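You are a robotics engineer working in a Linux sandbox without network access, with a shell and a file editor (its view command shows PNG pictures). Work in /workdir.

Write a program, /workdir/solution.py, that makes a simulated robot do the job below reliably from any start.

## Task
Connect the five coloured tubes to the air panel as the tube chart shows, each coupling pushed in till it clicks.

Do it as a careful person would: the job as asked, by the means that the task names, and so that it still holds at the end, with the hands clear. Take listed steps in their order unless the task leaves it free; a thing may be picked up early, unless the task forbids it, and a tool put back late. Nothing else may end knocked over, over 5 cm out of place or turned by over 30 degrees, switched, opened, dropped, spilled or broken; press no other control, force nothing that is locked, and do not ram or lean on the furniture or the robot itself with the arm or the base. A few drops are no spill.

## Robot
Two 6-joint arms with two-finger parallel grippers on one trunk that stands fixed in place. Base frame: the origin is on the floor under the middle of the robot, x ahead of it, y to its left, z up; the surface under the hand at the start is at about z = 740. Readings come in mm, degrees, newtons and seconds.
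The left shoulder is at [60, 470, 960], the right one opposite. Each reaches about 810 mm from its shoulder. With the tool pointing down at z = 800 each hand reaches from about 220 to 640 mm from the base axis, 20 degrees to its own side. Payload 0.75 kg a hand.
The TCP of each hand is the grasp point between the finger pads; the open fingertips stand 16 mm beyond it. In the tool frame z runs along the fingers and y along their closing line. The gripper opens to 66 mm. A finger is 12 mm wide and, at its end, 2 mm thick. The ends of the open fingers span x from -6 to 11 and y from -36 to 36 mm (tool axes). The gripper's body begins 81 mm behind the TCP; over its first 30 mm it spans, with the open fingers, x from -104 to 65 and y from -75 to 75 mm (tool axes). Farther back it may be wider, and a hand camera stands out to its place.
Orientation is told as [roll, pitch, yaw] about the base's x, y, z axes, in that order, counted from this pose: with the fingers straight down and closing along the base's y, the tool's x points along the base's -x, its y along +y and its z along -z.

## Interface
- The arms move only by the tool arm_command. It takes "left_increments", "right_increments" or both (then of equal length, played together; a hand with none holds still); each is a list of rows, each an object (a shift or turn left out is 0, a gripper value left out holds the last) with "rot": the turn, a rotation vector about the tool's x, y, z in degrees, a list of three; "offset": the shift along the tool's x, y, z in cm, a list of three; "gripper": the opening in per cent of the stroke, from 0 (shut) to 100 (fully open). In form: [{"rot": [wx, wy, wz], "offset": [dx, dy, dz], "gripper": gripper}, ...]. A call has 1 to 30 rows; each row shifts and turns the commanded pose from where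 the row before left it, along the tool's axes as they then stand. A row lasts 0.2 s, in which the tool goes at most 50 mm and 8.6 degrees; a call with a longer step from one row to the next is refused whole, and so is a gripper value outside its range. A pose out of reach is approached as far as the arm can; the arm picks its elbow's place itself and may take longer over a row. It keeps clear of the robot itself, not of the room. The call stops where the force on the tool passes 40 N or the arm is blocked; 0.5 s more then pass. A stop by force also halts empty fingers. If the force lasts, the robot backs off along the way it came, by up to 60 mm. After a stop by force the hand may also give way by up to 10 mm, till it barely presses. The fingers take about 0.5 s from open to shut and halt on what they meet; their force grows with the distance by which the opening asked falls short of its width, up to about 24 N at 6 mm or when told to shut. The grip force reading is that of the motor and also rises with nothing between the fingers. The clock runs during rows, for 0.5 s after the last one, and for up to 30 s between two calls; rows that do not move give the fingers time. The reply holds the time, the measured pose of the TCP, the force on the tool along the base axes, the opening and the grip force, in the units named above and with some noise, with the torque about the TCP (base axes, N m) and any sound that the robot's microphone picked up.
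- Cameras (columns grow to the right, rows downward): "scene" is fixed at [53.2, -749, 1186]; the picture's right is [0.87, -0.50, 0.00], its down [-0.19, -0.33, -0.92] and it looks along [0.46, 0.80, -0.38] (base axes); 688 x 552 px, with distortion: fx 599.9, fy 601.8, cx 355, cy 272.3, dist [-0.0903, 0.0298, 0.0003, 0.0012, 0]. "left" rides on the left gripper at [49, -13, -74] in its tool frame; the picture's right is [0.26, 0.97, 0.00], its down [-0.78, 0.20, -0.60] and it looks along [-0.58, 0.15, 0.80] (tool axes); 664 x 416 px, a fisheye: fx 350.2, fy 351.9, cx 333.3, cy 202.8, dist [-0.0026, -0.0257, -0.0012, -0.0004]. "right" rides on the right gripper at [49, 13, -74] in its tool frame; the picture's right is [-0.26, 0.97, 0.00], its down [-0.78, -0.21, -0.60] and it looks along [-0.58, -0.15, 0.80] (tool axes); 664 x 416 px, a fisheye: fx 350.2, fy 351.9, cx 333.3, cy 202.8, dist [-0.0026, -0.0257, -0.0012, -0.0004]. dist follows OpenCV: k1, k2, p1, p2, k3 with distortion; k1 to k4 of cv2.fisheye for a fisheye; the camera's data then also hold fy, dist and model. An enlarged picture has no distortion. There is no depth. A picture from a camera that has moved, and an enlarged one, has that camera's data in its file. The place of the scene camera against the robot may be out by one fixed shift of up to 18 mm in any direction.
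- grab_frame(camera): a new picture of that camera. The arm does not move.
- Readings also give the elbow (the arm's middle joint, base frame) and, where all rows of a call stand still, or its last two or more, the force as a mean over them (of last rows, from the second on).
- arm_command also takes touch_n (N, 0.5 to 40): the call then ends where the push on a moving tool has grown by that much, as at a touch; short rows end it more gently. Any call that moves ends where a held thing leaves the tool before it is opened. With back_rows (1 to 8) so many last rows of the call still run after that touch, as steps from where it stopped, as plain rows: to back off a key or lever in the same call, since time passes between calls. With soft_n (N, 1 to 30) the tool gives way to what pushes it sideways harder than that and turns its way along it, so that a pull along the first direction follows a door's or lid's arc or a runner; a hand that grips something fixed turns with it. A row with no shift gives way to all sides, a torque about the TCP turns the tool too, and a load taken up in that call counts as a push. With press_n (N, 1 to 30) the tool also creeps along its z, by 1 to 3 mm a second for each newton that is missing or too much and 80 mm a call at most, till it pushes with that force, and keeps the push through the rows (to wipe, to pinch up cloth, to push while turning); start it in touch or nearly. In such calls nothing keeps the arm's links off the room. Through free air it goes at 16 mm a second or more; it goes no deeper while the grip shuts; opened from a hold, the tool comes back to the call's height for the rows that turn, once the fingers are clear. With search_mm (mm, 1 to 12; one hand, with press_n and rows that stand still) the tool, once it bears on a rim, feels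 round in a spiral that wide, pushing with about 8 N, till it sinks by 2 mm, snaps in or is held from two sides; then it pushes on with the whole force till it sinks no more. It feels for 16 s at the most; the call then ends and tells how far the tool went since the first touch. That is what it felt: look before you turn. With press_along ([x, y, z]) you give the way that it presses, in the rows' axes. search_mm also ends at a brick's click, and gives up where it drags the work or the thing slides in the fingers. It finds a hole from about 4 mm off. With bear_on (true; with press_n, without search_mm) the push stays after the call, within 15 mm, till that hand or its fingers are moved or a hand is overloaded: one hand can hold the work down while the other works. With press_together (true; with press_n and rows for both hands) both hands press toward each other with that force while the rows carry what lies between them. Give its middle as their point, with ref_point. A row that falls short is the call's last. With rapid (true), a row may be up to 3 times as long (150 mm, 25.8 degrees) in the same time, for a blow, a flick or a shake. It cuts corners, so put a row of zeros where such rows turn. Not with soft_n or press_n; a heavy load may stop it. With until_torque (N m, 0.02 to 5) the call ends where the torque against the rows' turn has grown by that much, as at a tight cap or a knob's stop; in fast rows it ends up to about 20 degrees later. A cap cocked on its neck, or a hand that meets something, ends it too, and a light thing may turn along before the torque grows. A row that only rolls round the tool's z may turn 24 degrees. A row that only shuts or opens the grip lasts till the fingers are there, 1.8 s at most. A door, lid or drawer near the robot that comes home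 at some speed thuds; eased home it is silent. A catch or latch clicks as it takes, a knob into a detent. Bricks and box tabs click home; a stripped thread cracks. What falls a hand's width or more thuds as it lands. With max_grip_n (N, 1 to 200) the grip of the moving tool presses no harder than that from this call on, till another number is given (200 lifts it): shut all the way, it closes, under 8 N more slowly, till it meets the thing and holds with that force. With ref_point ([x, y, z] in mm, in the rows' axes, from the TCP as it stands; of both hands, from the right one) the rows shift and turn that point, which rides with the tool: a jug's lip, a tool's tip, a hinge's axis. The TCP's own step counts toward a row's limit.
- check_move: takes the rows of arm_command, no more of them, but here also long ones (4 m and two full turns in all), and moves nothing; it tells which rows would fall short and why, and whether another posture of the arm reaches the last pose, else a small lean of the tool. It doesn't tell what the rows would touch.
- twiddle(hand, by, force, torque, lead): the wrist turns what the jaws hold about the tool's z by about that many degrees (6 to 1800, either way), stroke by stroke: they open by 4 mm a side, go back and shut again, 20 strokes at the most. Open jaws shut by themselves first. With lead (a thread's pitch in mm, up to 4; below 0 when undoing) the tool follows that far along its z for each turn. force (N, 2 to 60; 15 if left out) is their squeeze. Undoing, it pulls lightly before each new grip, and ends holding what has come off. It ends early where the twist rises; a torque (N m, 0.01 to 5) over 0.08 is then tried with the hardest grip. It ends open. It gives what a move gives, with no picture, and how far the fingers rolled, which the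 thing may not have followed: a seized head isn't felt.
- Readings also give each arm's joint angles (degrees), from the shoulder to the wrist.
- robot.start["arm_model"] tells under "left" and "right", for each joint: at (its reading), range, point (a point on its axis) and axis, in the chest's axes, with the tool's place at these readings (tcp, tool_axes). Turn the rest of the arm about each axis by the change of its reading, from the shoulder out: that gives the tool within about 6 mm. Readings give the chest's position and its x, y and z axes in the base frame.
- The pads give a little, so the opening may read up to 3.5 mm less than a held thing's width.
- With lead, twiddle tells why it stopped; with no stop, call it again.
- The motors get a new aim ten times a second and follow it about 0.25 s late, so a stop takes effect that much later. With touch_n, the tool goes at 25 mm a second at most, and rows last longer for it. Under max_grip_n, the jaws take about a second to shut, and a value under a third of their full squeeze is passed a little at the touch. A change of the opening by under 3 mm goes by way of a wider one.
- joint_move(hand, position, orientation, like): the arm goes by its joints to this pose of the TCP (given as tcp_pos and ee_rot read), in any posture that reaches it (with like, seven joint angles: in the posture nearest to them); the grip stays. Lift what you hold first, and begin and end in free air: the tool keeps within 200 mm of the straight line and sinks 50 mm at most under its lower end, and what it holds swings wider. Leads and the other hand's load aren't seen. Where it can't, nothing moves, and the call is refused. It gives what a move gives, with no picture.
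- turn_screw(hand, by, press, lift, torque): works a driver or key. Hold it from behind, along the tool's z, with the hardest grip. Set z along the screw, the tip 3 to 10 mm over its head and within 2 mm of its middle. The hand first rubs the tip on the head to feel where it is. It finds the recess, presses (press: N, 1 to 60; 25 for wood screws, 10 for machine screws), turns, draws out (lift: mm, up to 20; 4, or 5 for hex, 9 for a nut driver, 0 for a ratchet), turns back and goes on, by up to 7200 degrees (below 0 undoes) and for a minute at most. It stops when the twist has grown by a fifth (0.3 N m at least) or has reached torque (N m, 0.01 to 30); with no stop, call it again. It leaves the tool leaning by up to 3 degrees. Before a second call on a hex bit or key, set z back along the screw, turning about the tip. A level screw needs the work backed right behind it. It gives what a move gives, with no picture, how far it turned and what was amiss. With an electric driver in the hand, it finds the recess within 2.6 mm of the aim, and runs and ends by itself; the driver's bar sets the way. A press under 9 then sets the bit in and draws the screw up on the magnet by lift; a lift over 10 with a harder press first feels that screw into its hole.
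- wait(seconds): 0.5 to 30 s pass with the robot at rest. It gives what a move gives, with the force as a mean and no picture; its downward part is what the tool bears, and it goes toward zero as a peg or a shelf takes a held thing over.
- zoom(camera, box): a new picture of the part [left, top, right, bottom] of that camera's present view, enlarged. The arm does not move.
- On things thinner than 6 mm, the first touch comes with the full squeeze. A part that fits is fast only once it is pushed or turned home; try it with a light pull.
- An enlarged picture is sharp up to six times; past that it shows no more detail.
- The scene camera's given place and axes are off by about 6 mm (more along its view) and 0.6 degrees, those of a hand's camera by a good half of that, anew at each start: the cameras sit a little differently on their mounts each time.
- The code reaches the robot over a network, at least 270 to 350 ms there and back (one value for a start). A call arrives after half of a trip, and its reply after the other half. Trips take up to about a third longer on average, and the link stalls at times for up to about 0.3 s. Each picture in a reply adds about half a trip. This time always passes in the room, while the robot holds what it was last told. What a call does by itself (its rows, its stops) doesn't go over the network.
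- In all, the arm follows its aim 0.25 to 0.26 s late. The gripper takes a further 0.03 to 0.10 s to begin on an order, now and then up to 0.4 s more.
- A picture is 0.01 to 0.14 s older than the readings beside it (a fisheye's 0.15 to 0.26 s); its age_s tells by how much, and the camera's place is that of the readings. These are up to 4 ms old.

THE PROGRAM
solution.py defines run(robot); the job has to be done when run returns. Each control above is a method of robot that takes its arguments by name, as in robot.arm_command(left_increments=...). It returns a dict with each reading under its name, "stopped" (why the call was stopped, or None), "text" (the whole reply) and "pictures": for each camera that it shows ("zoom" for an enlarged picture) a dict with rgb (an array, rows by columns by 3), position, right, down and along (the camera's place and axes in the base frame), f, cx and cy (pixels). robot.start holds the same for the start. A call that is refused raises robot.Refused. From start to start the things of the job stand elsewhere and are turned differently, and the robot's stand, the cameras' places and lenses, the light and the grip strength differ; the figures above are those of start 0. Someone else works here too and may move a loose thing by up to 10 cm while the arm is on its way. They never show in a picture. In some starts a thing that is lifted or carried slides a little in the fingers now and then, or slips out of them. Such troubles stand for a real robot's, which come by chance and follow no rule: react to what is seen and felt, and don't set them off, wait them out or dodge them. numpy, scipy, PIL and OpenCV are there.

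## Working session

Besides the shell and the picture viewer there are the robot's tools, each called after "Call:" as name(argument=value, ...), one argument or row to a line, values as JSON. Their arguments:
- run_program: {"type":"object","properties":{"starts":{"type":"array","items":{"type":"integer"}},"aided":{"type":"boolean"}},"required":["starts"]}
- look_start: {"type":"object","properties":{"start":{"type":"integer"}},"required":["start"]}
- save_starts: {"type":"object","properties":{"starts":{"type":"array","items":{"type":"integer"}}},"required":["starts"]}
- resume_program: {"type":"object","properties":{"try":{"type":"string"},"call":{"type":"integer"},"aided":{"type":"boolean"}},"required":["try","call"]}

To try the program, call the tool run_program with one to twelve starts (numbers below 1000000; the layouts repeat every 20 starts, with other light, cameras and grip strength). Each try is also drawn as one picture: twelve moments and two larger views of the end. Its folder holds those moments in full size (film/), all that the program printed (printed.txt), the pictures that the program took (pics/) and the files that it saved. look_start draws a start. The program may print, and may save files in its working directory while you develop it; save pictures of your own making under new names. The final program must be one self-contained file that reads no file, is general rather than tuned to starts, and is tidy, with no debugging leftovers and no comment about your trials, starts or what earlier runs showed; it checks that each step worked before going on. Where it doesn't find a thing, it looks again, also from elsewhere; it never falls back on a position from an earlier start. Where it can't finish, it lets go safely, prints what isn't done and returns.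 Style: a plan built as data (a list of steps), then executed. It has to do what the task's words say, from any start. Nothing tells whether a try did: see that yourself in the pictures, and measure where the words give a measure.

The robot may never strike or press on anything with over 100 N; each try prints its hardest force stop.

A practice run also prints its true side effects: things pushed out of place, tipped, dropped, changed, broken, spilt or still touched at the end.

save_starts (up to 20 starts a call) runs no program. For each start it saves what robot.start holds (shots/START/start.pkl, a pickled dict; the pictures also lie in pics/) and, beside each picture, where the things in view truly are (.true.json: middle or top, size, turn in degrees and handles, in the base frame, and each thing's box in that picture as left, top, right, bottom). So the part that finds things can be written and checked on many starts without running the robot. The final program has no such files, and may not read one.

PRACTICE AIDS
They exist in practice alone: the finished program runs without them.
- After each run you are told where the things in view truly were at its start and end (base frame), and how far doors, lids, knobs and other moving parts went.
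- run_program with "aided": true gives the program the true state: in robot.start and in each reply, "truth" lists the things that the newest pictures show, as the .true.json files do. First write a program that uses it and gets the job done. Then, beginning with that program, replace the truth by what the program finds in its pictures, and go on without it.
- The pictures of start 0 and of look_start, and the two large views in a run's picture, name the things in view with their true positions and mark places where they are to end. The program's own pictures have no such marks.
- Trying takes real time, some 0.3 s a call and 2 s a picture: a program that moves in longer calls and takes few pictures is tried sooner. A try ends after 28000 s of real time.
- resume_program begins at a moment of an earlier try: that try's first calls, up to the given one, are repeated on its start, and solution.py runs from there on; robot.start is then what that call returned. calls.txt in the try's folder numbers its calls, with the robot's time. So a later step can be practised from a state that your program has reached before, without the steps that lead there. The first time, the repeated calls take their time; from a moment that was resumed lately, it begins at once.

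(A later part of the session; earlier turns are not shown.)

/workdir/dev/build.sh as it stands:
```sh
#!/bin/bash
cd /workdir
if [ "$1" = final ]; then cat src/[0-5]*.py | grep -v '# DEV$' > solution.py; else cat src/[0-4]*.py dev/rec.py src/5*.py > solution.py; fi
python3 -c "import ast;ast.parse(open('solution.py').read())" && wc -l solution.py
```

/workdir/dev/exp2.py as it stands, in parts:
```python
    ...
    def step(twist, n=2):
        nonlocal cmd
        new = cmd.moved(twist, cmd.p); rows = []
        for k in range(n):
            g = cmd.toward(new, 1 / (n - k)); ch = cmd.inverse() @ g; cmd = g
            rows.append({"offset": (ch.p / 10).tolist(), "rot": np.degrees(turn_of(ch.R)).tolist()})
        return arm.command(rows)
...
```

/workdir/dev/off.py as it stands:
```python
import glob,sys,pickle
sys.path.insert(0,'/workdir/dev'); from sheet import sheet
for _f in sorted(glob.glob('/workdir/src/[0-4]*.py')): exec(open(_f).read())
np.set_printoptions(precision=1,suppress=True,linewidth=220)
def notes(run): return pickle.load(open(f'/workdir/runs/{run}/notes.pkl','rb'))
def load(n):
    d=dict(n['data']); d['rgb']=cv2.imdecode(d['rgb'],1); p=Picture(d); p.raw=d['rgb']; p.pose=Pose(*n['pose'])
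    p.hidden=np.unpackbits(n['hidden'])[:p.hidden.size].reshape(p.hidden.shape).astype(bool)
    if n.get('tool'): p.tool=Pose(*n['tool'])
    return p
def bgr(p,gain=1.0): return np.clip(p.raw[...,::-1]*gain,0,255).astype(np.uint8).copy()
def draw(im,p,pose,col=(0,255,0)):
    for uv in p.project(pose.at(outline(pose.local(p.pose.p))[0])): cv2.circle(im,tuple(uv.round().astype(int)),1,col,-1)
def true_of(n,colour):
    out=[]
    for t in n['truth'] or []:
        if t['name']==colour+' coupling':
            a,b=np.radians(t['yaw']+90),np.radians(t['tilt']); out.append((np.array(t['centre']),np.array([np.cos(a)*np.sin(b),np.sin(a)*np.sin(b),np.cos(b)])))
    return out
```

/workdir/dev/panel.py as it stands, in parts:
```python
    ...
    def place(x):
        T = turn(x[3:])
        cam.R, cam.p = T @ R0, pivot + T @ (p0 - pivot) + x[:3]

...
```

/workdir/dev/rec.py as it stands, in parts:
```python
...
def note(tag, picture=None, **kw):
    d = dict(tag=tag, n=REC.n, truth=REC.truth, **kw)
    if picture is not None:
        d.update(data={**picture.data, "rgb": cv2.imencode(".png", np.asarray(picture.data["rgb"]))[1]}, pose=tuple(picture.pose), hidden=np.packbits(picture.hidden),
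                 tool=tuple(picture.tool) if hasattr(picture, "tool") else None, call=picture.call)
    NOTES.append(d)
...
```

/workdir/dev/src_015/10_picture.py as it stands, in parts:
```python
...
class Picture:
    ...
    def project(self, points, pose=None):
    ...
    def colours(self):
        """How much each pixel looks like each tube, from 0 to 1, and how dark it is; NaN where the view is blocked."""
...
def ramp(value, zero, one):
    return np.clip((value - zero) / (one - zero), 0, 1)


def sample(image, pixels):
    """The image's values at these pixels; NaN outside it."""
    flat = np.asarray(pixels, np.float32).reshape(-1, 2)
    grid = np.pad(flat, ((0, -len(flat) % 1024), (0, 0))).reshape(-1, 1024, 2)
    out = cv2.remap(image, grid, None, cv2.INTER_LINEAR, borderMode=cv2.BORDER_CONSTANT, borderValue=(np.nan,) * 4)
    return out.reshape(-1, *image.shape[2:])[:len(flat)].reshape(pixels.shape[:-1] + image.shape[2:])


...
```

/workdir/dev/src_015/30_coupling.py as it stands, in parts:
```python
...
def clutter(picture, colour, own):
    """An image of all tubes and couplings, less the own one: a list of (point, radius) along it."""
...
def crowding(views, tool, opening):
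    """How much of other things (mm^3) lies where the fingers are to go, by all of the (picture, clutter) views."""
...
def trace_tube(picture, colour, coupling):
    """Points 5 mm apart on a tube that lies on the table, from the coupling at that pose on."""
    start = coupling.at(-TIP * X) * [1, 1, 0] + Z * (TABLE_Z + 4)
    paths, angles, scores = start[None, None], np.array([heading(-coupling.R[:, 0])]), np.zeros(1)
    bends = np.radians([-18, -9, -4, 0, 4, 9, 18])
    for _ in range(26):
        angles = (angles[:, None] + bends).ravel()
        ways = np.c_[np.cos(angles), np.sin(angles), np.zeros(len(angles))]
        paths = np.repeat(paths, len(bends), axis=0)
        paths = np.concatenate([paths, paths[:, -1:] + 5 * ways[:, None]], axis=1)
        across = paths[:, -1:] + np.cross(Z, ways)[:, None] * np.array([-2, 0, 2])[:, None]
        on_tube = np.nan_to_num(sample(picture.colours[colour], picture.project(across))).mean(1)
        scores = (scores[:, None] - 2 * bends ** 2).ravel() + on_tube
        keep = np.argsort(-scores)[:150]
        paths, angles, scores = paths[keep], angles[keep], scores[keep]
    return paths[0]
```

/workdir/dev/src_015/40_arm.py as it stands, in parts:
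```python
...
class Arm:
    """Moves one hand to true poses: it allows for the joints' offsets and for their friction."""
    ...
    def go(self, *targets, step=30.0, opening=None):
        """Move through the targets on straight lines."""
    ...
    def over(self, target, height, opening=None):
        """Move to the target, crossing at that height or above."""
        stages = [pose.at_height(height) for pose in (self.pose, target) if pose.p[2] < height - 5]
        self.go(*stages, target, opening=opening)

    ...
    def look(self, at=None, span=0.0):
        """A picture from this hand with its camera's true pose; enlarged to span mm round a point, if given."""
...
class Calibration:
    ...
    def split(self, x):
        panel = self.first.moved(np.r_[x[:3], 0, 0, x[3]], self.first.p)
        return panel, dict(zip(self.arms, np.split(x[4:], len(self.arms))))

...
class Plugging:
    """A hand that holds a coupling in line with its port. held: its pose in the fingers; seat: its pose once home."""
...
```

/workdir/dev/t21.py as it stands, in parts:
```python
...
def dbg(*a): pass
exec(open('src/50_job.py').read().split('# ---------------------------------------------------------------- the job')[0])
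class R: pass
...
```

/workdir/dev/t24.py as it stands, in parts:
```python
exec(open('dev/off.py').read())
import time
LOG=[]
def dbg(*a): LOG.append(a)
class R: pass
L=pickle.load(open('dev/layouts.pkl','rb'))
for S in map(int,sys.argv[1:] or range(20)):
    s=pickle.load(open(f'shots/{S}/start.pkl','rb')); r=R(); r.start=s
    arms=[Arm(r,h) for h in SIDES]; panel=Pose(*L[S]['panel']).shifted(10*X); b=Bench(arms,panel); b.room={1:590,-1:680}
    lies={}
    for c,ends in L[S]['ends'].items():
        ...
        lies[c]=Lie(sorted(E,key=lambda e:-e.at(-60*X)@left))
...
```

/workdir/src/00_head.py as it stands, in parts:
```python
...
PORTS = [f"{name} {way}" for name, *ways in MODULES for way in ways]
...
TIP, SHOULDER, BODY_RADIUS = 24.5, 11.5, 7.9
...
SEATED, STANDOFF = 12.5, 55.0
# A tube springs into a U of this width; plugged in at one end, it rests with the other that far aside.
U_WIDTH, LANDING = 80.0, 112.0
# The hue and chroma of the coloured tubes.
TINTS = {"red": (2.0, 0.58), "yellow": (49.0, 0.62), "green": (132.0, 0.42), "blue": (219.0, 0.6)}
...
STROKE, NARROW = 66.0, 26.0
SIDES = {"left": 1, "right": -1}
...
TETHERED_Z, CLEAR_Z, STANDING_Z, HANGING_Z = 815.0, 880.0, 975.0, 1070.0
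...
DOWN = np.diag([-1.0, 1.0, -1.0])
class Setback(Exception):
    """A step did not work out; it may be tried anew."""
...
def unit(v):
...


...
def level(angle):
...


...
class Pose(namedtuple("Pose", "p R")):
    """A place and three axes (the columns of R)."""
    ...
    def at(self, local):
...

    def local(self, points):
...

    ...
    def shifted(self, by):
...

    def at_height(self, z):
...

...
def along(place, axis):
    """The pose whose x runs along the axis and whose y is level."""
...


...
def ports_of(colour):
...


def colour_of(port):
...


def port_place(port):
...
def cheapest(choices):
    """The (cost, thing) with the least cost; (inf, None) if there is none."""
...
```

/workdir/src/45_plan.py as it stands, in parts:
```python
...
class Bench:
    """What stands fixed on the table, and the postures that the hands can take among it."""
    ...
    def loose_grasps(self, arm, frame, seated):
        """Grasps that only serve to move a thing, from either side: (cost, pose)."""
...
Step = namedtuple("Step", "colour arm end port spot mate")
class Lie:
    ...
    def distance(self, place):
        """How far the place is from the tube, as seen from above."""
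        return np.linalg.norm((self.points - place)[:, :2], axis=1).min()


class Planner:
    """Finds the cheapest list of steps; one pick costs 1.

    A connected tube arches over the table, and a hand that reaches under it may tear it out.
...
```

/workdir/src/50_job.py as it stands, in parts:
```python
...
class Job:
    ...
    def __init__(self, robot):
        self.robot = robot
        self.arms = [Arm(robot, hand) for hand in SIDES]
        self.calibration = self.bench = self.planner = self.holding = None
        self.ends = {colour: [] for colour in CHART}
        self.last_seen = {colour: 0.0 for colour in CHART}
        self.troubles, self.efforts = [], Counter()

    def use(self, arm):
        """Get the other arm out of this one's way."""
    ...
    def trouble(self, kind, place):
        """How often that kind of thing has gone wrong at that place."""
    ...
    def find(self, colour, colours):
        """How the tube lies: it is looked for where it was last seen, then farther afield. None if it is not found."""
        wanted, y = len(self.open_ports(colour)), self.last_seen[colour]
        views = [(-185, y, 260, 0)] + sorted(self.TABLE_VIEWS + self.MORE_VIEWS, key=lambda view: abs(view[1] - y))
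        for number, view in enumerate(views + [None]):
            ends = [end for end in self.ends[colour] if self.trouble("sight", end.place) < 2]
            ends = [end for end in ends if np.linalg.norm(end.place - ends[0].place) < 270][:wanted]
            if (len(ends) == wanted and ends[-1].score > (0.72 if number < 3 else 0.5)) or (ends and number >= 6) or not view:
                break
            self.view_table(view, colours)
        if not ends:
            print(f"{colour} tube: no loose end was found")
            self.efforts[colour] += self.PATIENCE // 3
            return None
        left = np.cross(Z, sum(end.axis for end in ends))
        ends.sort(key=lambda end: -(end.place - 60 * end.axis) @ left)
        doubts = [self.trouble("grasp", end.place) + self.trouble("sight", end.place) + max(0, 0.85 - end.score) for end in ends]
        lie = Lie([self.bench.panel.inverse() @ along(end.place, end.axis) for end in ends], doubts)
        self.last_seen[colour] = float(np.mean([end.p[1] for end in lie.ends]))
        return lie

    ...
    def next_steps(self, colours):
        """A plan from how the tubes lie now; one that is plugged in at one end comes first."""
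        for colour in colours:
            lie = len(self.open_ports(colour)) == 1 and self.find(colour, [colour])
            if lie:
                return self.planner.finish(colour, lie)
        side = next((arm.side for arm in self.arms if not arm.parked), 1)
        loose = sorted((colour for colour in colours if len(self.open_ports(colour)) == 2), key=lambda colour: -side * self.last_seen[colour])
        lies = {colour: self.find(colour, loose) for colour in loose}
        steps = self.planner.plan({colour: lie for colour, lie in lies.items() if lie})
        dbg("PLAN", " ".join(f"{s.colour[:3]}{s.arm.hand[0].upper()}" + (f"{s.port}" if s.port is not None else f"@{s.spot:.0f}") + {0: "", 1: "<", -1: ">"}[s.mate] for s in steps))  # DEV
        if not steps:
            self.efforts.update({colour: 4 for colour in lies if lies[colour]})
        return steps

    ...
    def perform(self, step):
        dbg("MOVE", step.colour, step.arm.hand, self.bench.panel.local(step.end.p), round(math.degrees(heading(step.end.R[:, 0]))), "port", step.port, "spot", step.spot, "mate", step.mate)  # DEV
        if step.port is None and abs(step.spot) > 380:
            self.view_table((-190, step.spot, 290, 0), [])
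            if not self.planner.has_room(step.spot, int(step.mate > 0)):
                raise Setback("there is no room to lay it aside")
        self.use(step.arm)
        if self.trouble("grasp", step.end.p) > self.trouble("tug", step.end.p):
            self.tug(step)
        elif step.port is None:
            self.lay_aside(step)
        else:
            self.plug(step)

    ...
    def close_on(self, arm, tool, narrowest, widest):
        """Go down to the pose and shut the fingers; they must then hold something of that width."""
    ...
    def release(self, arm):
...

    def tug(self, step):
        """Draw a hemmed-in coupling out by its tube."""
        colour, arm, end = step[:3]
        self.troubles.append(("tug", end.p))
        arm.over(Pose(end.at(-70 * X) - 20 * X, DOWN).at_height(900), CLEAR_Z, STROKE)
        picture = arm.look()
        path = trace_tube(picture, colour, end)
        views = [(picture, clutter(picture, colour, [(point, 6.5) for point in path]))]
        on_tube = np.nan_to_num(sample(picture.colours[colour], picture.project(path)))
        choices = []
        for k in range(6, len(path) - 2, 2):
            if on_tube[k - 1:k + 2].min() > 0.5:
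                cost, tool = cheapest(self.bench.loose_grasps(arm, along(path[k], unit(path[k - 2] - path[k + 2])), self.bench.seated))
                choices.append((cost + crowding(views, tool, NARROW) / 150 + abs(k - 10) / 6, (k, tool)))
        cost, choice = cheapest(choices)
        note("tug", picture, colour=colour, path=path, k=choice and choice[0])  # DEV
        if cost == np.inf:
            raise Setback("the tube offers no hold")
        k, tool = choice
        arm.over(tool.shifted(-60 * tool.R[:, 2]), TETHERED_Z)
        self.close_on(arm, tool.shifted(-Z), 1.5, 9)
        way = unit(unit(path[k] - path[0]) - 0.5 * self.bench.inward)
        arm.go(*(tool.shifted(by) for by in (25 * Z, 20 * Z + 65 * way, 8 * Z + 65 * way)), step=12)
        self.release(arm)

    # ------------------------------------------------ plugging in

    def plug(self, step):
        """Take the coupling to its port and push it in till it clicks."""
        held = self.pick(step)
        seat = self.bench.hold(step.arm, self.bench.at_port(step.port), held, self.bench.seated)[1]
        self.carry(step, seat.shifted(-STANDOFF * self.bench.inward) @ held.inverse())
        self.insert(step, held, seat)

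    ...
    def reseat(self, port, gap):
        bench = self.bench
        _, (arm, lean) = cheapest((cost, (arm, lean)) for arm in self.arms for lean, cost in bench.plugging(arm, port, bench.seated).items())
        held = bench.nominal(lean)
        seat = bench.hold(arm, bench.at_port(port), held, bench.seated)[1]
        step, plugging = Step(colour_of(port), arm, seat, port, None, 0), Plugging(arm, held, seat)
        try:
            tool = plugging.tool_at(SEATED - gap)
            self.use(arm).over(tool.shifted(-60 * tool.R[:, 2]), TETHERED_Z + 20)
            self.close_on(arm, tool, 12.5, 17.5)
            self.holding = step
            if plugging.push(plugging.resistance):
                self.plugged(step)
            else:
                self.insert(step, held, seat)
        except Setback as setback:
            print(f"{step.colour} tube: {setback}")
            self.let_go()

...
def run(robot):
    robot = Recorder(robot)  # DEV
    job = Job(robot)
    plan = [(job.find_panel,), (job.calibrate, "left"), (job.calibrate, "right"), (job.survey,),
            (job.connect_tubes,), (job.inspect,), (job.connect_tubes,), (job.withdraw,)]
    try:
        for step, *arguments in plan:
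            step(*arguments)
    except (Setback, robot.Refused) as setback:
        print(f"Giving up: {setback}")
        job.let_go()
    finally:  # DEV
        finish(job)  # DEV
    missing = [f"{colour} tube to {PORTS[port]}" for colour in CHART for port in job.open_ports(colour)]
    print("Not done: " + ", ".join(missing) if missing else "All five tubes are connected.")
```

```bash
cd /workdir; sed -i 's/+(f"({s.spread:.0f})" if abs(s.spread)>80 else '"''"')/+{0:"",1:"<",-1:">"}[s.mate]/' dev/t24.py; sed -n '/^class Planner/,/def grasping/p' src/45_plan.py; python3 dev/t24.py
```

```text
class Planner:
    """Finds the cheapest list of steps; one pick costs 1.

    A connected tube arches over the table, and a hand that reaches under it may tear it out.
    So loose tubes are laid aside first where need be, and a free end comes down only where no
    arch is above it: if need be on the far side of the first port, to be carried across."""

    SPOT_X, SPOTS = -95.0, np.arange(-520.0, 521, 20)
    # The stretch that a tube sweeps as it is laid down, from its middle: on the hand's side and the other.
    SWEEP = (65.0, 105.0)

    def __init__(self, bench):
        self.bench = bench
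        self.laid = [Lie([along([self.SPOT_X, y + side * U_WIDTH / 2, BODY_RADIUS], X) for side in (1, -1)]) for y in self.SPOTS]
        self.connected = {colour: Lie([bench.panel.inverse() @ bench.at_port(port) for port in ports_of(colour)]) for colour in CHART}

    @cache
    def landing(self, port, mate):
        """How the free end comes to lie when the other is plugged into the port."""
        return Lie([along([-52, port_place(port)[1] + mate * LANDING, BODY_RADIUS], level(mate * math.radians(22)))])

    @cache
    def grasping(self, arm, lie, side):
0 3.3s cost 9.2 n 190: bluL0> bluL2 yelL1> yelL3 blaR@-520< greL@0> greR7< greR4 redR8< redR5 blaR9> blaR6
1 4.9s cost 11.4 n 1175: bluL@320< blaR@-520< greL@60> greR7< greR4 yelR@120< yelL1> yelL3 bluL2< bluL0 redR8< redR5 blaR9> blaR6
2 4.0s cost 10.6 n 488: blaR@-520< bluL0> bluL2 yelR@20> yelL1> yelL3 greL@-20> greR7< greR4 redR8< redR5 blaR9> blaR6
3 3.4s cost 10.1 n 229: blaR@-500> yelR@20> bluL0> bluL2 yelL1> yelL3 greL@0> greR7< greR4 blaR6> blaR9 redR8> redR5
4 3.6s cost 8.8 n 263: bluL0> bluL2 yelL1> yelL3 blaR@-520< greL4> greR7 redR8< redR5 blaR9> blaR6
5 3.5s cost 8.8 n 107: yelR@-520< blaR6> blaR9 greR7< greR4 bluL0> bluL2 redR5< redR8 yelR3< yelL1
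6 3.8s cost 10.2 n 240: bluL2< bluL0 blaL@20< blaR@-340< yelL1> yelL3 redR8< redR5 greL4> greR7 blaR9> blaR6
7 3.7s cost 10.0 n 444: blaR@-520< bluL0> bluL2 greL@40> yelR3< yelL1 greR7< greR4 redR8< redR5 blaR9> blaR6
8 4.1s cost 9.3 n 188: yelR@-520< blaR9< blaR6 greL@60> greR7< greR4 redR8> redR5 bluL2< bluL0 yelR3< yelL1
9 3.4s cost 10.6 n 327: bluL0> bluL2 blaR@-500> yelR@40> yelL1> yelL3 greL@0> greR7< greR4 blaR6> blaR9 redR8> redR5
10 4.3s cost 10.4 n 273: bluL0> bluL2 blaR@-520< yelR@40> yelL1> yelL3 greL@0> greR7< greR4 redR8< redR5 blaR9> blaR6
11 3.0s cost 8.5 n 132: bluL0> bluL2 blaR@-520< yelL1> yelL3 redR8< redR5 greL4> greR7 blaR9> blaR6
12 3.5s cost 9.0 n 185: bluL0> bluL2 blaR@-500> yelR@-40> yelL1> yelL3 greL4> greR7 blaR6> blaR9 redR8> redR5
13 4.3s cost 10.3 n 252: blaR@-520< bluL0> bluL2 yelR@-20> yelL1> yelL3 greL@-40> greR7< greR4 blaR6> blaR9 redR8> redR5
14 3.3s cost 9.5 n 189: bluL0> bluL2 blaR@-500> yelR@-40> yelL1> yelL3 greL4> greR7 blaR6> blaR9 redR8> redR5
15 5.1s cost 9.8 n 590: bluL0> bluL2 yelR@20< yelL1> yelL3 blaR@-520< redR5> redR8 greL4> greR7 blaR9> blaR6
16 4.1s cost 9.6 n 362: blaR@-520< yelR@-40< bluL0> bluL2 yelL1> yelL3 redR5> redR8 greL4> greR7 blaR9> blaR6
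17 3.7s cost 10.8 n 373: bluL0> bluL2 blaR@-520< yelR@40> yelL1> yelL3 greL@0> greR7< greR4 redR8< redR5 blaR9> blaR6
18 4.3s cost 9.7 n 282: yelR@-520< blaR6> blaR9 greL@80> greR7< greR4 redR5< redR8 bluL0> bluR2 yelR3< yelL1
19 4.0s cost 9.3 n 268: bluL2< bluL0 blaR@-520< yelR@-40> yelL1> yelL3 redR5> redR8 greL4> greR7 blaR9> blaR6
```

```bash
cd /workdir; python3 - <<'E'
p='src/50_job.py'; s=open(p).read()
a=s.index('    def tug(self, step):'); b=s.index('    # ------------------------------------------------ plugging in')
s=s[:a]+'''    def tug(self, step):
        """Draw a hemmed-in coupling out by its tube. The fingers stay outside the arches."""
        colour, arm, end = step[:3]
        self.troubles.append(("tug", end.p))
        arm.over(Pose(end.at(-90 * X) - 20 * X, DOWN).at_height(900), CLEAR_Z, STROKE)
        picture = arm.look()
        path = trace_tube(picture, colour, end)
        views = [(picture, clutter(picture, colour, [(point, 6.5) for point in path]))]
        on_tube = np.nan_to_num(sample(picture.colours[colour], picture.project(path)))
        choices = []
        for k in range(6, len(path) - 2, 2):
            pulling, way = self.planner.pull(colour, arm, end.p, path[k], 5 * k)
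            if on_tube[k - 1:k + 2].min() > 0.5 and pulling < np.inf:
                cost, tool = cheapest(self.bench.loose_grasps(arm, along(path[k], unit(path[k - 2] - path[k + 2])), self.bench.seated))
                choices.append((cost + pulling + crowding(views, tool, NARROW) / 150 + abs(k - 10) / 8, (tool, way)))
        cost, choice = cheapest(choices)
        note("tug", picture, colour=colour, path=path, tool=choice and tuple(choice[0]), way=choice and choice[1])  # DEV
        dbg("TUG", cost, choice and (self.bench.panel.local(choice[0].p), choice[1]))  # DEV
        if cost == np.inf:
            raise Setback("the tube offers no hold")
        tool, way = choice
        arm.over(tool.shifted(-60 * tool.R[:, 2]), TETHERED_Z)
        self.close_on(arm, tool.shifted(-Z), 1.5, 9)
        arm.go(*(tool.shifted(by) for by in (12 * Z, 12 * Z + way, 6 * Z + way)), step=12)
        self.release(arm)

'''+s[b:]
s=s.replace('''        self.troubles, self.efforts = [], Counter()
''','''        self.troubles, self.efforts = [], Counter()
        self.inspected = False
''')
s=s.replace('''        self.use(step.arm)
        if self.trouble("grasp"''','''        self.use(step.arm)
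        self.inspected = False
        if self.trouble("grasp"''')
s=s.replace('''        side = next((arm.side for arm in self.arms if not arm.parked), 1)
        for first in range(0, len(PORTS), 2)[::side]:
''','''        if self.inspected:
            return
        self.inspected, side = True, next((arm.side for arm in self.arms if not arm.parked), 1)
        for first in range(0, len(PORTS), 2)[::side]:
''')
s=s.replace('''        step, plugging = Step(colour_of(port), arm, seat, port, None, 0), Plugging(arm, held, seat)
''','''        step, plugging = Step(colour_of(port), arm, seat, port, None, 0), Plugging(arm, held, seat)
        self.inspected = False
''')
s=s.replace('''            (job.connect_tubes,), (job.inspect,), (job.connect_tubes,), (job.withdraw,)]''','''            *[(job.connect_tubes,), (job.inspect,)] * 4, (job.withdraw,)]''')
s=s.replace('''        doubts = [self.trouble("grasp", end.place) + self.trouble("sight", end.place) + max''','''        doubts = [self.trouble("grasp", end.place) + self.trouble("sight", end.place) + max''')
s=s.replace('''ends = [end for end in self.ends[colour] if self.trouble("sight", end.place) < 2]''','''ends = [end for end in self.ends[colour] if self.trouble("sight", end.place) + self.trouble("tug", end.place) < 3]''')
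s=s.replace('''        if self.trouble("grasp", step.end.p) > self.trouble("tug", step.end.p):''','''        if self.trouble("grasp", step.end.p) + self.trouble("sight", step.end.p) // 2 > self.trouble("tug", step.end.p):''')
open(p,'w').write(s)

p='src/45_plan.py'; s=open(p).read()
s=s.replace('''        return np.linalg.norm((self.points - place)[:, :2], axis=1).min()
''','''        return np.linalg.norm((self.points - place)[:, :2], axis=1).min()

    def fences(self, place, margin):
        """Whether the tube bars the way from that place out from the panel."""
        return np.any((self.points[:, 0] < place[0] + margin) & (np.abs(self.points[:, 1] - place[1]) < margin))
''')
s+='''
    def pull(self, colour, arm, coupling, hold, length):
        """The best shift for a hand that holds a tube that far from its coupling, to bring this into the open: (cost, shift)."""
        panel, arches, choices = self.bench.panel, self.arches(self.bench.seated), []
        coupling, hold = panel.local([coupling, hold])
        tethers = [port_place(port) - (SEATED + TIP) * X for port in self.bench.seated.intersection(ports_of(colour))]
        for way in (70 * level(angle) for angle in np.radians(range(75, 286, 15))):
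            fenced = any(arch.fences(hold + share * way, 14) for arch in arches for share in (0, 0.5, 1))
            taut = any(np.linalg.norm(hold + way - tether) > 0.9 * (TUBE_LENGTH - length) for tether in tethers)
            if not (fenced or taut or (hold + way)[0] < -245):
                hemmed = max((ramp(arch.distance(coupling + 0.6 * way), 45, 0) for arch in arches), default=0)
                strain = arm.chain.strain(Pose(panel.at(hold + way), DOWN))
                choices.append((4 * hemmed + strain - way @ unit(hold - coupling) / 70, panel.R @ way))
        return cheapest(choices)
'''
open(p,'w').write(s)
p='src/30_coupling.py'; s=open(p).read()
s=s.replace("for _ in range(26):","for _ in range(33):")
open(p,'w').write(s)
p='src/00_head.py'; s=open(p).read()
s=s.replace('''# A tube springs into a U of this width; plugged in at one end, it rests with the other that far aside.
U_WIDTH, LANDING = 80.0, 112.0
''','''# A tube's length between its couplings, and the width of the U that it springs into when loose
# and when plugged in at one end.
TUBE_LENGTH, U_WIDTH, LANDING = 300.0, 80.0, 112.0
''')
open(p,'w').write(s)
E
python3 - <<'E'
# tube length check from a traced U, and the tug's choice on the old pictures
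exec(open('/workdir/dev/off.py').read())
def dbg(*a): pass
class R: pass
for run in ('015_start9','015_start19'):
    S=run.split('start')[1]
    r=R(); r.start=pickle.load(open(f'/workdir/shots/{S}/start.pkl','rb')); arms=[Arm(r,h) for h in SIDES]
    panel=Pose(*pickle.load(open(f'/workdir/runs/{run}/panel.pkl','rb'))); b=Bench(arms,panel); P=Planner(b)
    for n in [n for n in notes(run) if n['tag']=='tug'][:2]:
        p=load(n); c=n['colour']; b.seated=frozenset({0,1,2,3,4,7,5} if c=='red' else {0,1,2,3,4,5,8,6})
        d=unit(n['path'][0]-n['path'][1]); end=along(n['path'][0]+TIP*d,d); path=trace_tube(p,c,end)
        print(run,n['n'],c,panel.local(end.p))
        for k in range(6,len(path)-2,2):
            cost,way=P.pull(c,arms[1],end.p,path[k],5*k)
            if cost<np.inf: print('  ',k,panel.local(path[k]),round(cost,2),way)
E
```

```text
015_start9 457 red [ -39.4 -128.6    3.1]
   20 [-159.6 -100.1    3.1] -0.47 [-18.3  67.6   0. ]
   22 [-169.2  -97.7    3.1] -0.48 [-18.3  67.6   0. ]
   24 [-178.9  -95.2    3.1] -0.23 [-0.2 70.   0. ]
   26 [-188.6  -92.8    3.1] 0.03 [17.9 67.7  0. ]
015_start9 584 black [ -79.6 -176.     3.1]
015_start19 408 red [ -48.2 -139.2    3.6]
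   20 [-164.2  -95.2    3.6] 0.36 [-18.6  67.5   0. ]
   22 [-173.   -90.4    3.6] 0.28 [-0.5 70.   0. ]
   24 [-181.8  -85.6    3.6] 0.27 [-0.5 70.   0. ]
   26 [-190.6  -80.8    3.6] 0.52 [17.7 67.7  0. ]
015_start19 512 black [ -36.4 -182.5    3.6]
   22 [-166.2 -150.9    3.6] -0.48 [-18.6  67.5   0. ]
   24 [-176.2 -150.9    3.6] -0.47 [-18.6  67.5   0. ]
   26 [-186.2 -150.9    3.6] 0.05 [17.7 67.7  0. ]
```

```bash
cd /workdir; dev/build.sh; nproc; free -g | head -2; df -h /workdir | tail -1; du -sh runs/015_start9
```

```text
1769 solution.py
2
               total        used        free      shared  buff/cache   available
Mem:               3           0           3           0           0           3
/dev/vda        252G  2.4G   79G   3% /
162M	runs/015_start9
```

Call:
run_program(
  starts=[20,21,22,23,25,26,28,35],
  aided=true,
)

```text
start 20: the program ran to its end; ended at 811 s after 529 calls; force stops 0; side effects: none; picture: runs/016_start20/film.png
truly, at the start (base frame, mm): blue tube middle [387.0, 95.0, 744.0]; blue coupling middle [491.0, 128.0, 748.0], turned -94.0 degrees; blue coupling middle [485.0, 48.0, 748.0], turned -94.0 degrees; yellow tube middle [300.0, -130.0, 745.0]; yellow coupling middle [383.0, -56.0, 748.0], turned -70.0 degrees; yellow coupling middle [409.0, -136.0, 749.0], turned -72.0 degrees; green tube middle [402.0, 328.0, 744.0]; green coupling middle [509.0, 308.0, 748.0], turned -122.0 degrees; green coupling middle [466.0, 240.0, 748.0], turned -122.0 degrees; red tube middle [333.0, -274.0, 744.0]; red coupling middle [440.0, -295.0, 748.0], turned -123.0 degrees; red coupling middle [397.0, -362.0, 748.0], turned -123.0 degrees; black tube middle [394.0, -121.0, 744.0]; black coupling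 middle [497.0, -86.0, 748.0], turned -93.0 degrees; black coupling middle [494.0, -166.0, 748.0], turned -93.0 degrees
truly, at the end (base frame, mm): blue tube middle [438.0, 143.0, 769.0]; blue coupling middle [537.0, 197.0, 780.0], turned -90.0 degrees; blue coupling middle [538.0, 87.0, 780.0], turned -90.0 degrees; yellow tube middle [438.0, 88.0, 770.0]; yellow coupling middle [538.0, 142.0, 780.0], turned -90.0 degrees; yellow coupling middle [538.0, 32.0, 780.0], turned -90.0 degrees; green tube middle [442.0, -105.0, 771.0]; green coupling middle [538.0, -23.0, 780.0], turned -89.0 degrees; green coupling middle [538.0, -187.0, 780.0], turned -91.0 degrees; red tube middle [443.0, -161.0, 769.0]; red coupling middle [538.0, -78.0, 780.0], turned -89.0 degrees; black tube middle [454.0, -215.0, 772.0]; black coupling middle [538.0, -133.0, 780.0], turned -88.0 degrees
blue tube: clicked into DRYER IN
blue tube: clicked into AIR OUT
yellow tube: clicked into DRYER OUT
yellow tube: clicked into FILTER IN
green tube: clicked into METER IN
green tube: clicked into FILTER OUT
red tube: clicked into METER OUT
red tube: clicked into MIXER IN
black tube: clicked into COUNTER IN
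black tube: clicked into MIXER OUT
All five tubes are connected.

start 21: the program ran to its end; ended at 870 s after 550 calls; force stops 0; side effects: none; picture: runs/016_start21/film.png
truly, at the start (base frame, mm): blue tube middle [329.0, 20.0, 745.0]; blue coupling middle [389.0, 114.0, 748.0], turned -54.0 degrees; blue coupling middle [438.0, 36.0, 748.0], turned -59.0 degrees; yellow tube middle [388.0, -210.0, 744.0]; yellow coupling middle [483.0, -157.0, 748.0], turned -83.0 degrees; yellow coupling middle [494.0, -237.0, 748.0], turned -82.0 degrees; green tube middle [379.0, 133.0, 744.0]; green coupling middle [467.0, 198.0, 748.0], turned -76.0 degrees; green coupling middle [487.0, 120.0, 748.0], turned -75.0 degrees; red tube middle [333.0, -398.0, 744.0]; red coupling middle [402.0, -314.0, 748.0], turned -61.0 degrees; red coupling middle [441.0, -384.0, 748.0], turned -61.0 degrees; black tube middle [383.0, -99.0, 744.0]; black coupling middle [472.0, -37.0, 748.0], turned -77.0 degrees; black coupling middle [490.0, -115.0, 748.0], turned -77.0 degrees; tube chart middle [777.0, -91.0, 903.0], turned -92.0 degrees
truly, at the end (base frame, mm): blue tube middle [438.0, 142.0, 771.0]; blue coupling middle [537.0, 198.0, 780.0], turned -90.0 degrees; blue coupling middle [538.0, 87.0, 780.0], turned -90.0 degrees; yellow tube middle [439.0, 87.0, 768.0]; yellow coupling middle [538.0, 142.0, 780.0], turned -89.0 degrees; yellow coupling middle [538.0, 32.0, 780.0], turned -90.0 degrees; green tube middle [443.0, -105.0, 770.0]; green coupling middle [538.0, -23.0, 780.0], turned -89.0 degrees; green coupling middle [538.0, -187.0, 780.0], turned -91.0 degrees; red tube middle [443.0, -160.0, 768.0]; red coupling middle [538.0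, -78.0, 780.0], turned -90.0 degrees; red coupling middle [538.0, -242.0, 780.0], turned -91.0 degrees; black tube middle [453.0, -215.0, 772.0]; black coupling middle [538.0, -297.0, 780.0], turned -93.0 degrees; black coupling middle [538.0, -133.0, 780.0], turned -89.0 degrees
yellow tube: clicked into DRYER OUT
yellow tube: clicked into FILTER IN
blue tube: clicked into AIR OUT
blue tube: clicked into DRYER IN
green tube: clicked into METER IN
green tube: clicked into FILTER OUT
red tube: clicked into METER OUT
red tube: clicked into MIXER IN
black tube: clicked into COUNTER IN
black tube: clicked into MIXER OUT
All five tubes are connected.

start 22: the program ran to its end; ended at 846 s after 515 calls; force stops 0; side effects: none; picture: runs/016_start22/film.png
truly, at the start (base frame, mm): blue tube middle [297.0, 53.0, 744.0]; blue coupling middle [398.0, 94.0, 748.0], turned -89.0 degrees; blue coupling middle [399.0, 14.0, 748.0], turned -89.0 degrees; yellow tube middle [353.0, -203.0, 744.0]; yellow coupling middle [458.0, -173.0, 748.0], turned -95.0 degrees; yellow coupling middle [450.0, -252.0, 748.0], turned -95.0 degrees; green tube middle [361.0, 200.0, 744.0]; green coupling middle [459.0, 247.0, 748.0], turned -86.0 degrees; green coupling middle [464.0, 167.0, 748.0], turned -86.0 degrees; red tube middle [382.0, -346.0, 744.0]; red coupling middle [491.0, -339.0, 748.0], turned -108.0 degrees; red coupling middle [467.0, -415.0, 748.0], turned -107.0 degrees; black tube middle [396.0, 40.0, 747.0]; black coupling middle [503.0, 68.0, 748.0], turned -99.0 degrees; black coupling middle [490.0, -11.0, 748.0], turned -99.0 degrees
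truly, at the end (base frame, mm): blue tube middle [439.0, 143.0, 767.0]; blue coupling middle [538.0, 197.0, 780.0], turned -90.0 degrees; blue coupling middle [538.0, 87.0, 780.0], turned -90.0 degrees; yellow tube middle [439.0, 88.0, 769.0]; yellow coupling middle [538.0, 143.0, 780.0], turned -90.0 degrees; yellow coupling middle [538.0, 32.0, 780.0], turned -90.0 degrees; green tube middle [443.0, -106.0, 769.0]; green coupling middle [537.0, -23.0, 780.0], turned -89.0 degrees; green coupling middle [538.0, -187.0, 780.0], turned -91.0 degrees; red tube middle [443.0, -160.0, 766.0]; red coupling middle [537.0, -78.0, 780.0], turned -90.0 degrees; red coupling middle [538.0, -242.0, 780.0], turned -90.0 degrees; black tube middle [454.0, -214.0, 772.0]; black coupling middle [538.0, -297.0, 780.0], turned -92.0 degrees; black coupling middle [537.0, -133.0, 780.0], turned -88.0 degrees; red cassette middle [400.0, -800.0, 756.0], turned -110.0 degrees
blue tube: clicked into DRYER IN
blue tube: clicked into AIR OUT
yellow tube: clicked into DRYER OUT
yellow tube: clicked into FILTER IN
green tube: clicked into METER IN
green tube: clicked into FILTER OUT
red tube: clicked into METER OUT
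red tube: clicked into MIXER IN
black tube: clicked into COUNTER IN
black tube: clicked into MIXER OUT
All five tubes are connected.

start 23: the program ran to its end; ended at 814 s after 522 calls; force stops 0; side effects: none; picture: runs/016_start23/film.png
truly, at the start (base frame, mm): blue tube middle [389.0, 127.0, 744.0]; blue coupling middle [497.0, 142.0, 748.0], turned -104.0 degrees; blue coupling middle [478.0, 64.0, 748.0], turned -104.0 degrees; yellow tube middle [377.0, -232.0, 744.0]; yellow coupling middle [473.0, -181.0, 748.0], turned -83.0 degrees; yellow coupling middle [482.0, -260.0, 748.0], turned -83.0 degrees; green tube middle [347.0, 246.0, 744.0]; green coupling middle [445.0, 292.0, 748.0], turned -87.0 degrees; green coupling middle [450.0, 212.0, 748.0], turned -87.0 degrees; red tube middle [402.0, -443.0, 744.0]; red coupling middle [481.0, -368.0, 748.0], turned -68.0 degrees; red coupling middle [511.0, -442.0, 748.0], turned -68.0 degrees; black tube middle [340.0, -30.0, 744.0]; black coupling middle [447.0, -16.0, 748.0], turned -104.0 degrees; black coupling middle [428.0, -93.0, 748.0], turned -104.0 degrees
truly, at the end (base frame, mm): blue tube middle [439.0, 143.0, 768.0]; blue coupling middle [538.0, 197.0, 780.0], turned -89.0 degrees; blue coupling middle [538.0, 87.0, 780.0], turned -90.0 degrees; yellow tube middle [438.0, 88.0, 770.0]; yellow coupling middle [538.0, 142.0, 780.0], turned -89.0 degrees; yellow coupling middle [538.0, 33.0, 780.0], turned -91.0 degrees; green tube middle [444.0, -105.0, 765.0]; green coupling middle [538.0, -23.0, 780.0], turned -89.0 degrees; green coupling middle [538.0, -187.0, 780.0], turned -91.0 degrees; red tube middle [453.0, -164.0, 780.0]; red coupling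 middle [538.0, -242.0, 780.0], turned -92.0 degrees; red coupling middle [538.0, -78.0, 780.0], turned -89.0 degrees; black tube middle [443.0, -213.0, 767.0]; black coupling middle [538.0, -133.0, 780.0], turned -89.0 degrees; black coupling middle [537.0, -297.0, 780.0], turned -91.0 degrees
blue tube: clicked into DRYER IN
blue tube: clicked into AIR OUT
yellow tube: clicked into DRYER OUT
yellow tube: clicked into FILTER IN
green tube: clicked into METER IN
green tube: clicked into FILTER OUT
black tube: clicked into MIXER OUT
black tube: clicked into COUNTER IN
red tube: clicked into METER OUT
red tube: clicked into MIXER IN
All five tubes are connected.

start 25: the program ran to its end; ended at 801 s after 508 calls; force stops 0; side effects: none; picture: runs/016_start25/film.png
truly, at the start (base frame, mm): blue tube middle [302.0, 38.0, 744.0]; blue coupling middle [401.0, 83.0, 748.0], turned -87.0 degrees; blue coupling middle [405.0, 3.0, 748.0], turned -87.0 degrees; yellow tube middle [272.0, -226.0, 744.0]; yellow coupling middle [374.0, -188.0, 748.0], turned -91.0 degrees; yellow coupling middle [373.0, -268.0, 748.0], turned -91.0 degrees; green tube middle [282.0, 141.0, 744.0]; green coupling middle [372.0, 203.0, 748.0], turned -77.0 degrees; green coupling middle [389.0, 124.0, 748.0], turned -77.0 degrees; red tube middle [336.0, -445.0, 744.0]; red coupling middle [398.0, -355.0, 748.0], turned -56.0 degrees; red coupling middle [442.0, -422.0, 748.0], turned -56.0 degrees; black tube middle [320.0, -57.0, 744.0]; black coupling middle [428.0, -63.0, 748.0], turned -115.0 degrees; black coupling middle [395.0, -136.0, 748.0], turned -115.0 degrees; tube chart middle [749.0, -146.0, 903.0], turned -90.0 degrees
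truly, at the end (base frame, mm): blue tube middle [388.0, 93.0, 771.0]; blue coupling middle [487.0, 147.0, 780.0], turned -90.0 degrees; blue coupling middle [488.0, 37.0, 780.0], turned -90.0 degrees; yellow tube middle [389.0, 37.0, 768.0]; yellow coupling middle [488.0, 93.0, 780.0], turned -90.0 degrees; yellow coupling middle [488.0, -17.0, 780.0], turned -90.0 degrees; green tube middle [393.0, -157.0, 768.0]; green coupling middle [488.0, -73.0, 780.0], turned -89.0 degrees; green coupling middle [488.0, -237.0, 780.0], turned -91.0 degrees; red tube middle [405.0, -205.0, 781.0]; red coupling middle [488.0, -292.0, 780.0], turned -92.0 degrees; red coupling middle [488.0, -128.0, 780.0], turned -88.0 degrees; black tube middle [393.0, -266.0, 767.0]; black coupling middle [488.0, -183.0, 780.0], turned -89.0 degrees; black coupling middle [488.0, -347.0, 780.0], turned -91.0 degrees
black tube: clicked into MIXER OUT
black tube: clicked into COUNTER IN
green tube: clicked into METER IN
green tube: clicked into FILTER OUT
blue tube: clicked into DRYER IN
blue tube: clicked into AIR OUT
red tube: clicked into MIXER IN
red tube: clicked into METER OUT
yellow tube: clicked into FILTER IN
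yellow tube: clicked into DRYER OUT
All five tubes are connected.

start 26: the program ran to its end; ended at 808 s after 522 calls; force stops 0; side effects: none; picture: runs/016_start26/film.png
truly, at the start (base frame, mm): blue tube middle [278.0, 107.0, 744.0]; blue coupling middle [377.0, 151.0, 748.0], turned -88.0 degrees; blue coupling middle [382.0, 71.0, 748.0], turned -88.0 degrees; yellow tube middle [372.0, -83.0, 746.0]; yellow coupling middle [476.0, -36.0, 748.0], turned -109.0 degrees; yellow coupling middle [450.0, -111.0, 748.0], turned -110.0 degrees; green tube middle [380.0, 394.0, 744.0]; green coupling middle [488.0, 409.0, 748.0], turned -104.0 degrees; green coupling middle [469.0, 331.0, 748.0], turned -104.0 degrees; red tube middle [284.0, -144.0, 745.0]; red coupling middle [376.0, -87.0, 749.0], turned -80.0 degrees; red coupling middle [391.0, -166.0, 748.0], turned -81.0 degrees; black tube middle [391.0, 164.0, 744.0]; black coupling middle [500.0, 163.0, 748.0], turned -113.0 degrees; black coupling middle [469.0, 89.0, 748.0], turned -113.0 degrees
truly, at the end (base frame, mm): blue tube middle [438.0, 243.0, 767.0]; blue coupling middle [538.0, 298.0, 780.0], turned -90.0 degrees; blue coupling middle [538.0, 188.0, 779.0], turned -91.0 degrees; yellow tube middle [452.0, 153.0, 771.0]; yellow coupling middle [538.0, 242.0, 780.0], turned -89.0 degrees; yellow coupling middle [538.0, 133.0, 780.0], turned -90.0 degrees; green tube middle [442.0, -6.0, 768.0]; green coupling middle [537.0, 77.0, 780.0], turned -89.0 degrees; green coupling middle [538.0, -87.0, 780.0], turned -90.0 degrees; red tube middle [442.0, -60.0, 771.0]; black tube middle [455.0, -114.0, 772.0]; black coupling middle [538.0, -197.0, 780.0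], turned -93.0 degrees; red cassette middle [400.0, -700.0, 756.0], turned -110.0 degrees
blue tube: clicked into AIR OUT
blue tube: clicked into DRYER IN
yellow tube: clicked into DRYER OUT
yellow tube: clicked into FILTER IN
red tube: clicked into METER OUT
red tube: clicked into MIXER IN
green tube: clicked into FILTER OUT
green tube: clicked into METER IN
black tube: clicked into COUNTER IN
black tube: clicked into MIXER OUT
All five tubes are connected.

start 28: the program ran to its end; ended at 852 s after 538 calls; force stops 0; side effects: none; picture: runs/016_start28/film.png
truly, at the start (base frame, mm): blue tube middle [302.0, 124.0, 744.0]; blue coupling middle [409.0, 143.0, 748.0], turned -101.0 degrees; blue coupling middle [394.0, 65.0, 748.0], turned -101.0 degrees; yellow tube middle [329.0, -239.0, 744.0]; yellow coupling middle [425.0, -181.0, 748.0], turned -79.0 degrees; yellow coupling middle [432.0, -262.0, 748.0], turned -79.0 degrees; green tube middle [273.0, 291.0, 744.0]; green coupling middle [382.0, 290.0, 748.0], turned -113.0 degrees; green coupling middle [351.0, 216.0, 748.0], turned -113.0 degrees; red tube middle [250.0, -330.0, 744.0]; red coupling middle [342.0, -374.0, 748.0], turned -136.0 degrees; red coupling middle [320.0, -402.0, 748.0], turned -115.0 degrees; black tube middle [341.0, -130.0, 744.0]; black coupling middle [424.0, -59.0, 748.0], turned -71.0 degrees; black coupling middle [450.0, -135.0, 748.0], turned -71.0 degrees
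truly, at the end (base frame, mm): blue tube middle [388.0, 143.0, 769.0]; blue coupling middle [488.0, 197.0, 780.0], turned -90.0 degrees; blue coupling middle [488.0, 88.0, 780.0], turned -90.0 degrees; yellow tube middle [388.0, 87.0, 770.0]; yellow coupling middle [487.0, 142.0, 780.0], turned -90.0 degrees; yellow coupling middle [488.0, 32.0, 780.0], turned -89.0 degrees; green tube middle [395.0, -106.0, 763.0]; green coupling middle [488.0, -23.0, 780.0], turned -89.0 degrees; green coupling middle [488.0, -187.0, 780.0], turned -91.0 degrees; red tube middle [403.0, -164.0, 780.0]; red coupling middle [488.0, -242.0, 780.0], turned -92.0 degrees; red coupling middle [488.0, -78.0, 780.0], turned -88.0 degrees; black tube middle [393.0, -214.0, 767.0]; black coupling middle [488.0, -133.0, 780.0], turned -89.0 degrees; black coupling middle [488.0, -297.0, 780.0], turned -91.0 degrees; red cassette middle [350.0, -800.0, 756.0], turned -110.0 degrees
blue tube: clicked into DRYER IN
blue tube: clicked into AIR OUT
yellow tube: clicked into DRYER OUT
yellow tube: clicked into FILTER IN
green tube: clicked into METER IN
green tube: clicked into FILTER OUT
black tube: clicked into MIXER OUT
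black tube: clicked into COUNTER IN
red tube: clicked into METER OUT
red tube: clicked into MIXER IN
All five tubes are connected.

start 35: the program ran to its end; ended at 760 s after 501 calls; force stops 0; side effects: none; picture: runs/016_start35/film.png
truly, at the start (base frame, mm): blue tube middle [321.0, 74.0, 744.0]; blue coupling middle [380.0, 166.0, 748.0], turned -55.0 degrees; blue coupling middle [428.0, 99.0, 748.0], turned -55.0 degrees; yellow tube middle [337.0, -211.0, 744.0]; yellow coupling middle [399.0, -122.0, 748.0], turned -56.0 degrees; yellow coupling middle [444.0, -188.0, 748.0], turned -56.0 degrees; green tube middle [278.0, 315.0, 744.0]; green coupling middle [384.0, 340.0, 748.0], turned -98.0 degrees; green coupling middle [372.0, 261.0, 748.0], turned -98.0 degrees; red tube middle [316.0, -327.0, 744.0]; red coupling middle [412.0, -275.0, 748.0], turned -83.0 degrees; red coupling middle [421.0, -354.0, 748.0], turned -83.0 degrees; black tube middle [305.0, -76.0, 749.0]; black coupling middle [400.0, -58.0, 750.0], turned 118.0 degrees; black coupling middle [399.0, -83.0, 749.0], turned 69.0 degrees
truly, at the end (base frame, mm): blue tube middle [388.0, 193.0, 768.0]; blue coupling middle [487.0, 247.0, 780.0], turned -89.0 degrees; blue coupling middle [487.0, 138.0, 780.0], turned -90.0 degrees; yellow tube middle [388.0, 138.0, 770.0]; yellow coupling middle [488.0, 192.0, 780.0], turned -90.0 degrees; yellow coupling middle [488.0, 83.0, 780.0], turned -90.0 degrees; green tube middle [393.0, -55.0, 768.0]; green coupling middle [488.0, 27.0, 780.0], turned -90.0 degrees; green coupling middle [487.0, -137.0, 780.0], turned -91.0 degrees; red tube middle [393.0, -110.0, 770.0]; red coupling middle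 [488.0, -28.0, 780.0], turned -89.0 degrees; red coupling middle [488.0, -192.0, 780.0], turned -91.0 degrees; black tube middle [404.0, -165.0, 777.0]; black coupling middle [488.0, -83.0, 780.0], turned 92.0 degrees; black coupling middle [488.0, -247.0, 780.0], turned 88.0 degrees; red cassette middle [350.0, -750.0, 756.0], turned -110.0 degrees
blue tube: clicked into DRYER IN
blue tube: clicked into AIR OUT
yellow tube: clicked into DRYER OUT
yellow tube: clicked into FILTER IN
red tube: clicked into MIXER IN
red tube: clicked into METER OUT
green tube: clicked into FILTER OUT
green tube: clicked into METER IN
black tube: clicked into COUNTER IN
black tube: clicked into MIXER OUT
All five tubes are connected.
```

```bash
cd /workdir; for r in runs/016_*; do echo "== $r $(grep -c MOVE $r/dbg.txt) moves; setbacks $(grep -c SETBACK $r/dbg.txt); push fails $(grep -c 'push False' $r/dbg.txt); gaps $(grep GAP $r/dbg.txt | awk '{printf "%s ", $5}')"; echo "   squeeze $(grep squeeze $r/dbg.txt | awk '{printf "%.0f ", $5}') | $(grep 'real time' $r/dbg.txt | cut -c1-50)"; grep TEXT $r/dbg.txt | grep -v snap | cut -c1-200 | head -3; done; ls runs/016_start21/film
```

```text
== runs/016_start20 12 moves; setbacks 0; push fails 0; gaps -0.81 0.01 -0.11 -0.45 -0.78 -3.44 -0.47 -0.31 0.01 -0.02 
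   squeeze 32 32 32 32 32 32 32 32 32 32 32 31  | [529] real time 712.80 cpu 38.93 seated [0, 1, 2, 
== runs/016_start21 14 moves; setbacks 0; push fails 0; gaps -0.76 -0.55 -0.67 -0.53 -0.84 -0.40 -0.97 -0.19 -0.24 -0.53 
   squeeze 32 32 32 32 32 32 32 32 32 32 32 32 32 32  | [550] real time 765.33 cpu 41.94 seated [0, 1, 2, 
== runs/016_start22 13 moves; setbacks 0; push fails 0; gaps -0.08 -0.58 0.42 -0.63 0.51 1.31 -0.85 0.33 -0.74 -0.22 
   squeeze 33 33 33 33 33 33 33 33 33 33 34 33 33  | [515] real time 723.22 cpu 39.57 seated [0, 1, 2, 
== runs/016_start23 13 moves; setbacks 0; push fails 0; gaps 0.02 0.43 -0.18 -0.53 -0.79 -0.74 -0.94 -0.12 -0.87 -0.61 
   squeeze 34 33 33 33 33 32 33 33 33 33 33 33 32  | [522] real time 708.82 cpu 42.64 seated [0, 1, 2, 
== runs/016_start25 11 moves; setbacks 0; push fails 0; gaps 0.21 -0.26 -0.83 0.04 0.22 -0.00 -0.45 -0.17 -0.77 -0.72 
   squeeze 26 26 26 26 26 26 26 26 26 26 26  | [508] real time 726.45 cpu 37.47 seated [0, 1, 2, 
== runs/016_start26 12 moves; setbacks 0; push fails 0; gaps -0.03 -0.23 -0.69 0.05 0.38 -0.44 0.15 -0.01 -0.22 -0.28 
   squeeze 28 28 28 28 28 28 28 28 28 28 28 28  | [522] real time 727.50 cpu 37.80 seated [0, 1, 2, 
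[199]    TEXT ['heard: thud']
== runs/016_start28 13 moves; setbacks 0; push fails 1; gaps -0.59 -0.84 -0.38 -0.60 -0.51 -0.33 -0.85 0.19 -0.15 0.78 
   squeeze 31 31 31 31 31 31 31 31 31 31 31 31 31  | [538] real time 741.51 cpu 39.68 seated [0, 1, 2, 
== runs/016_start35 12 moves; setbacks 0; push fails 0; gaps -0.66 -0.53 -0.48 0.24 -0.72 -0.13 0.43 -2.93 0.46 0.54 
   squeeze 32 33 33 32 33 33 33 33 33 33 33 32  | [501] real time 710.79 cpu 36.30 seated [0, 1, 2, 
00_0s.png
01_39s.png
02_71s.png
03_108s.png
04_154s.png
05_221s.png
06_275s.png
07_381s.png
08_525s.png
09_683s.png
10_760s.png
11_870s.png
```

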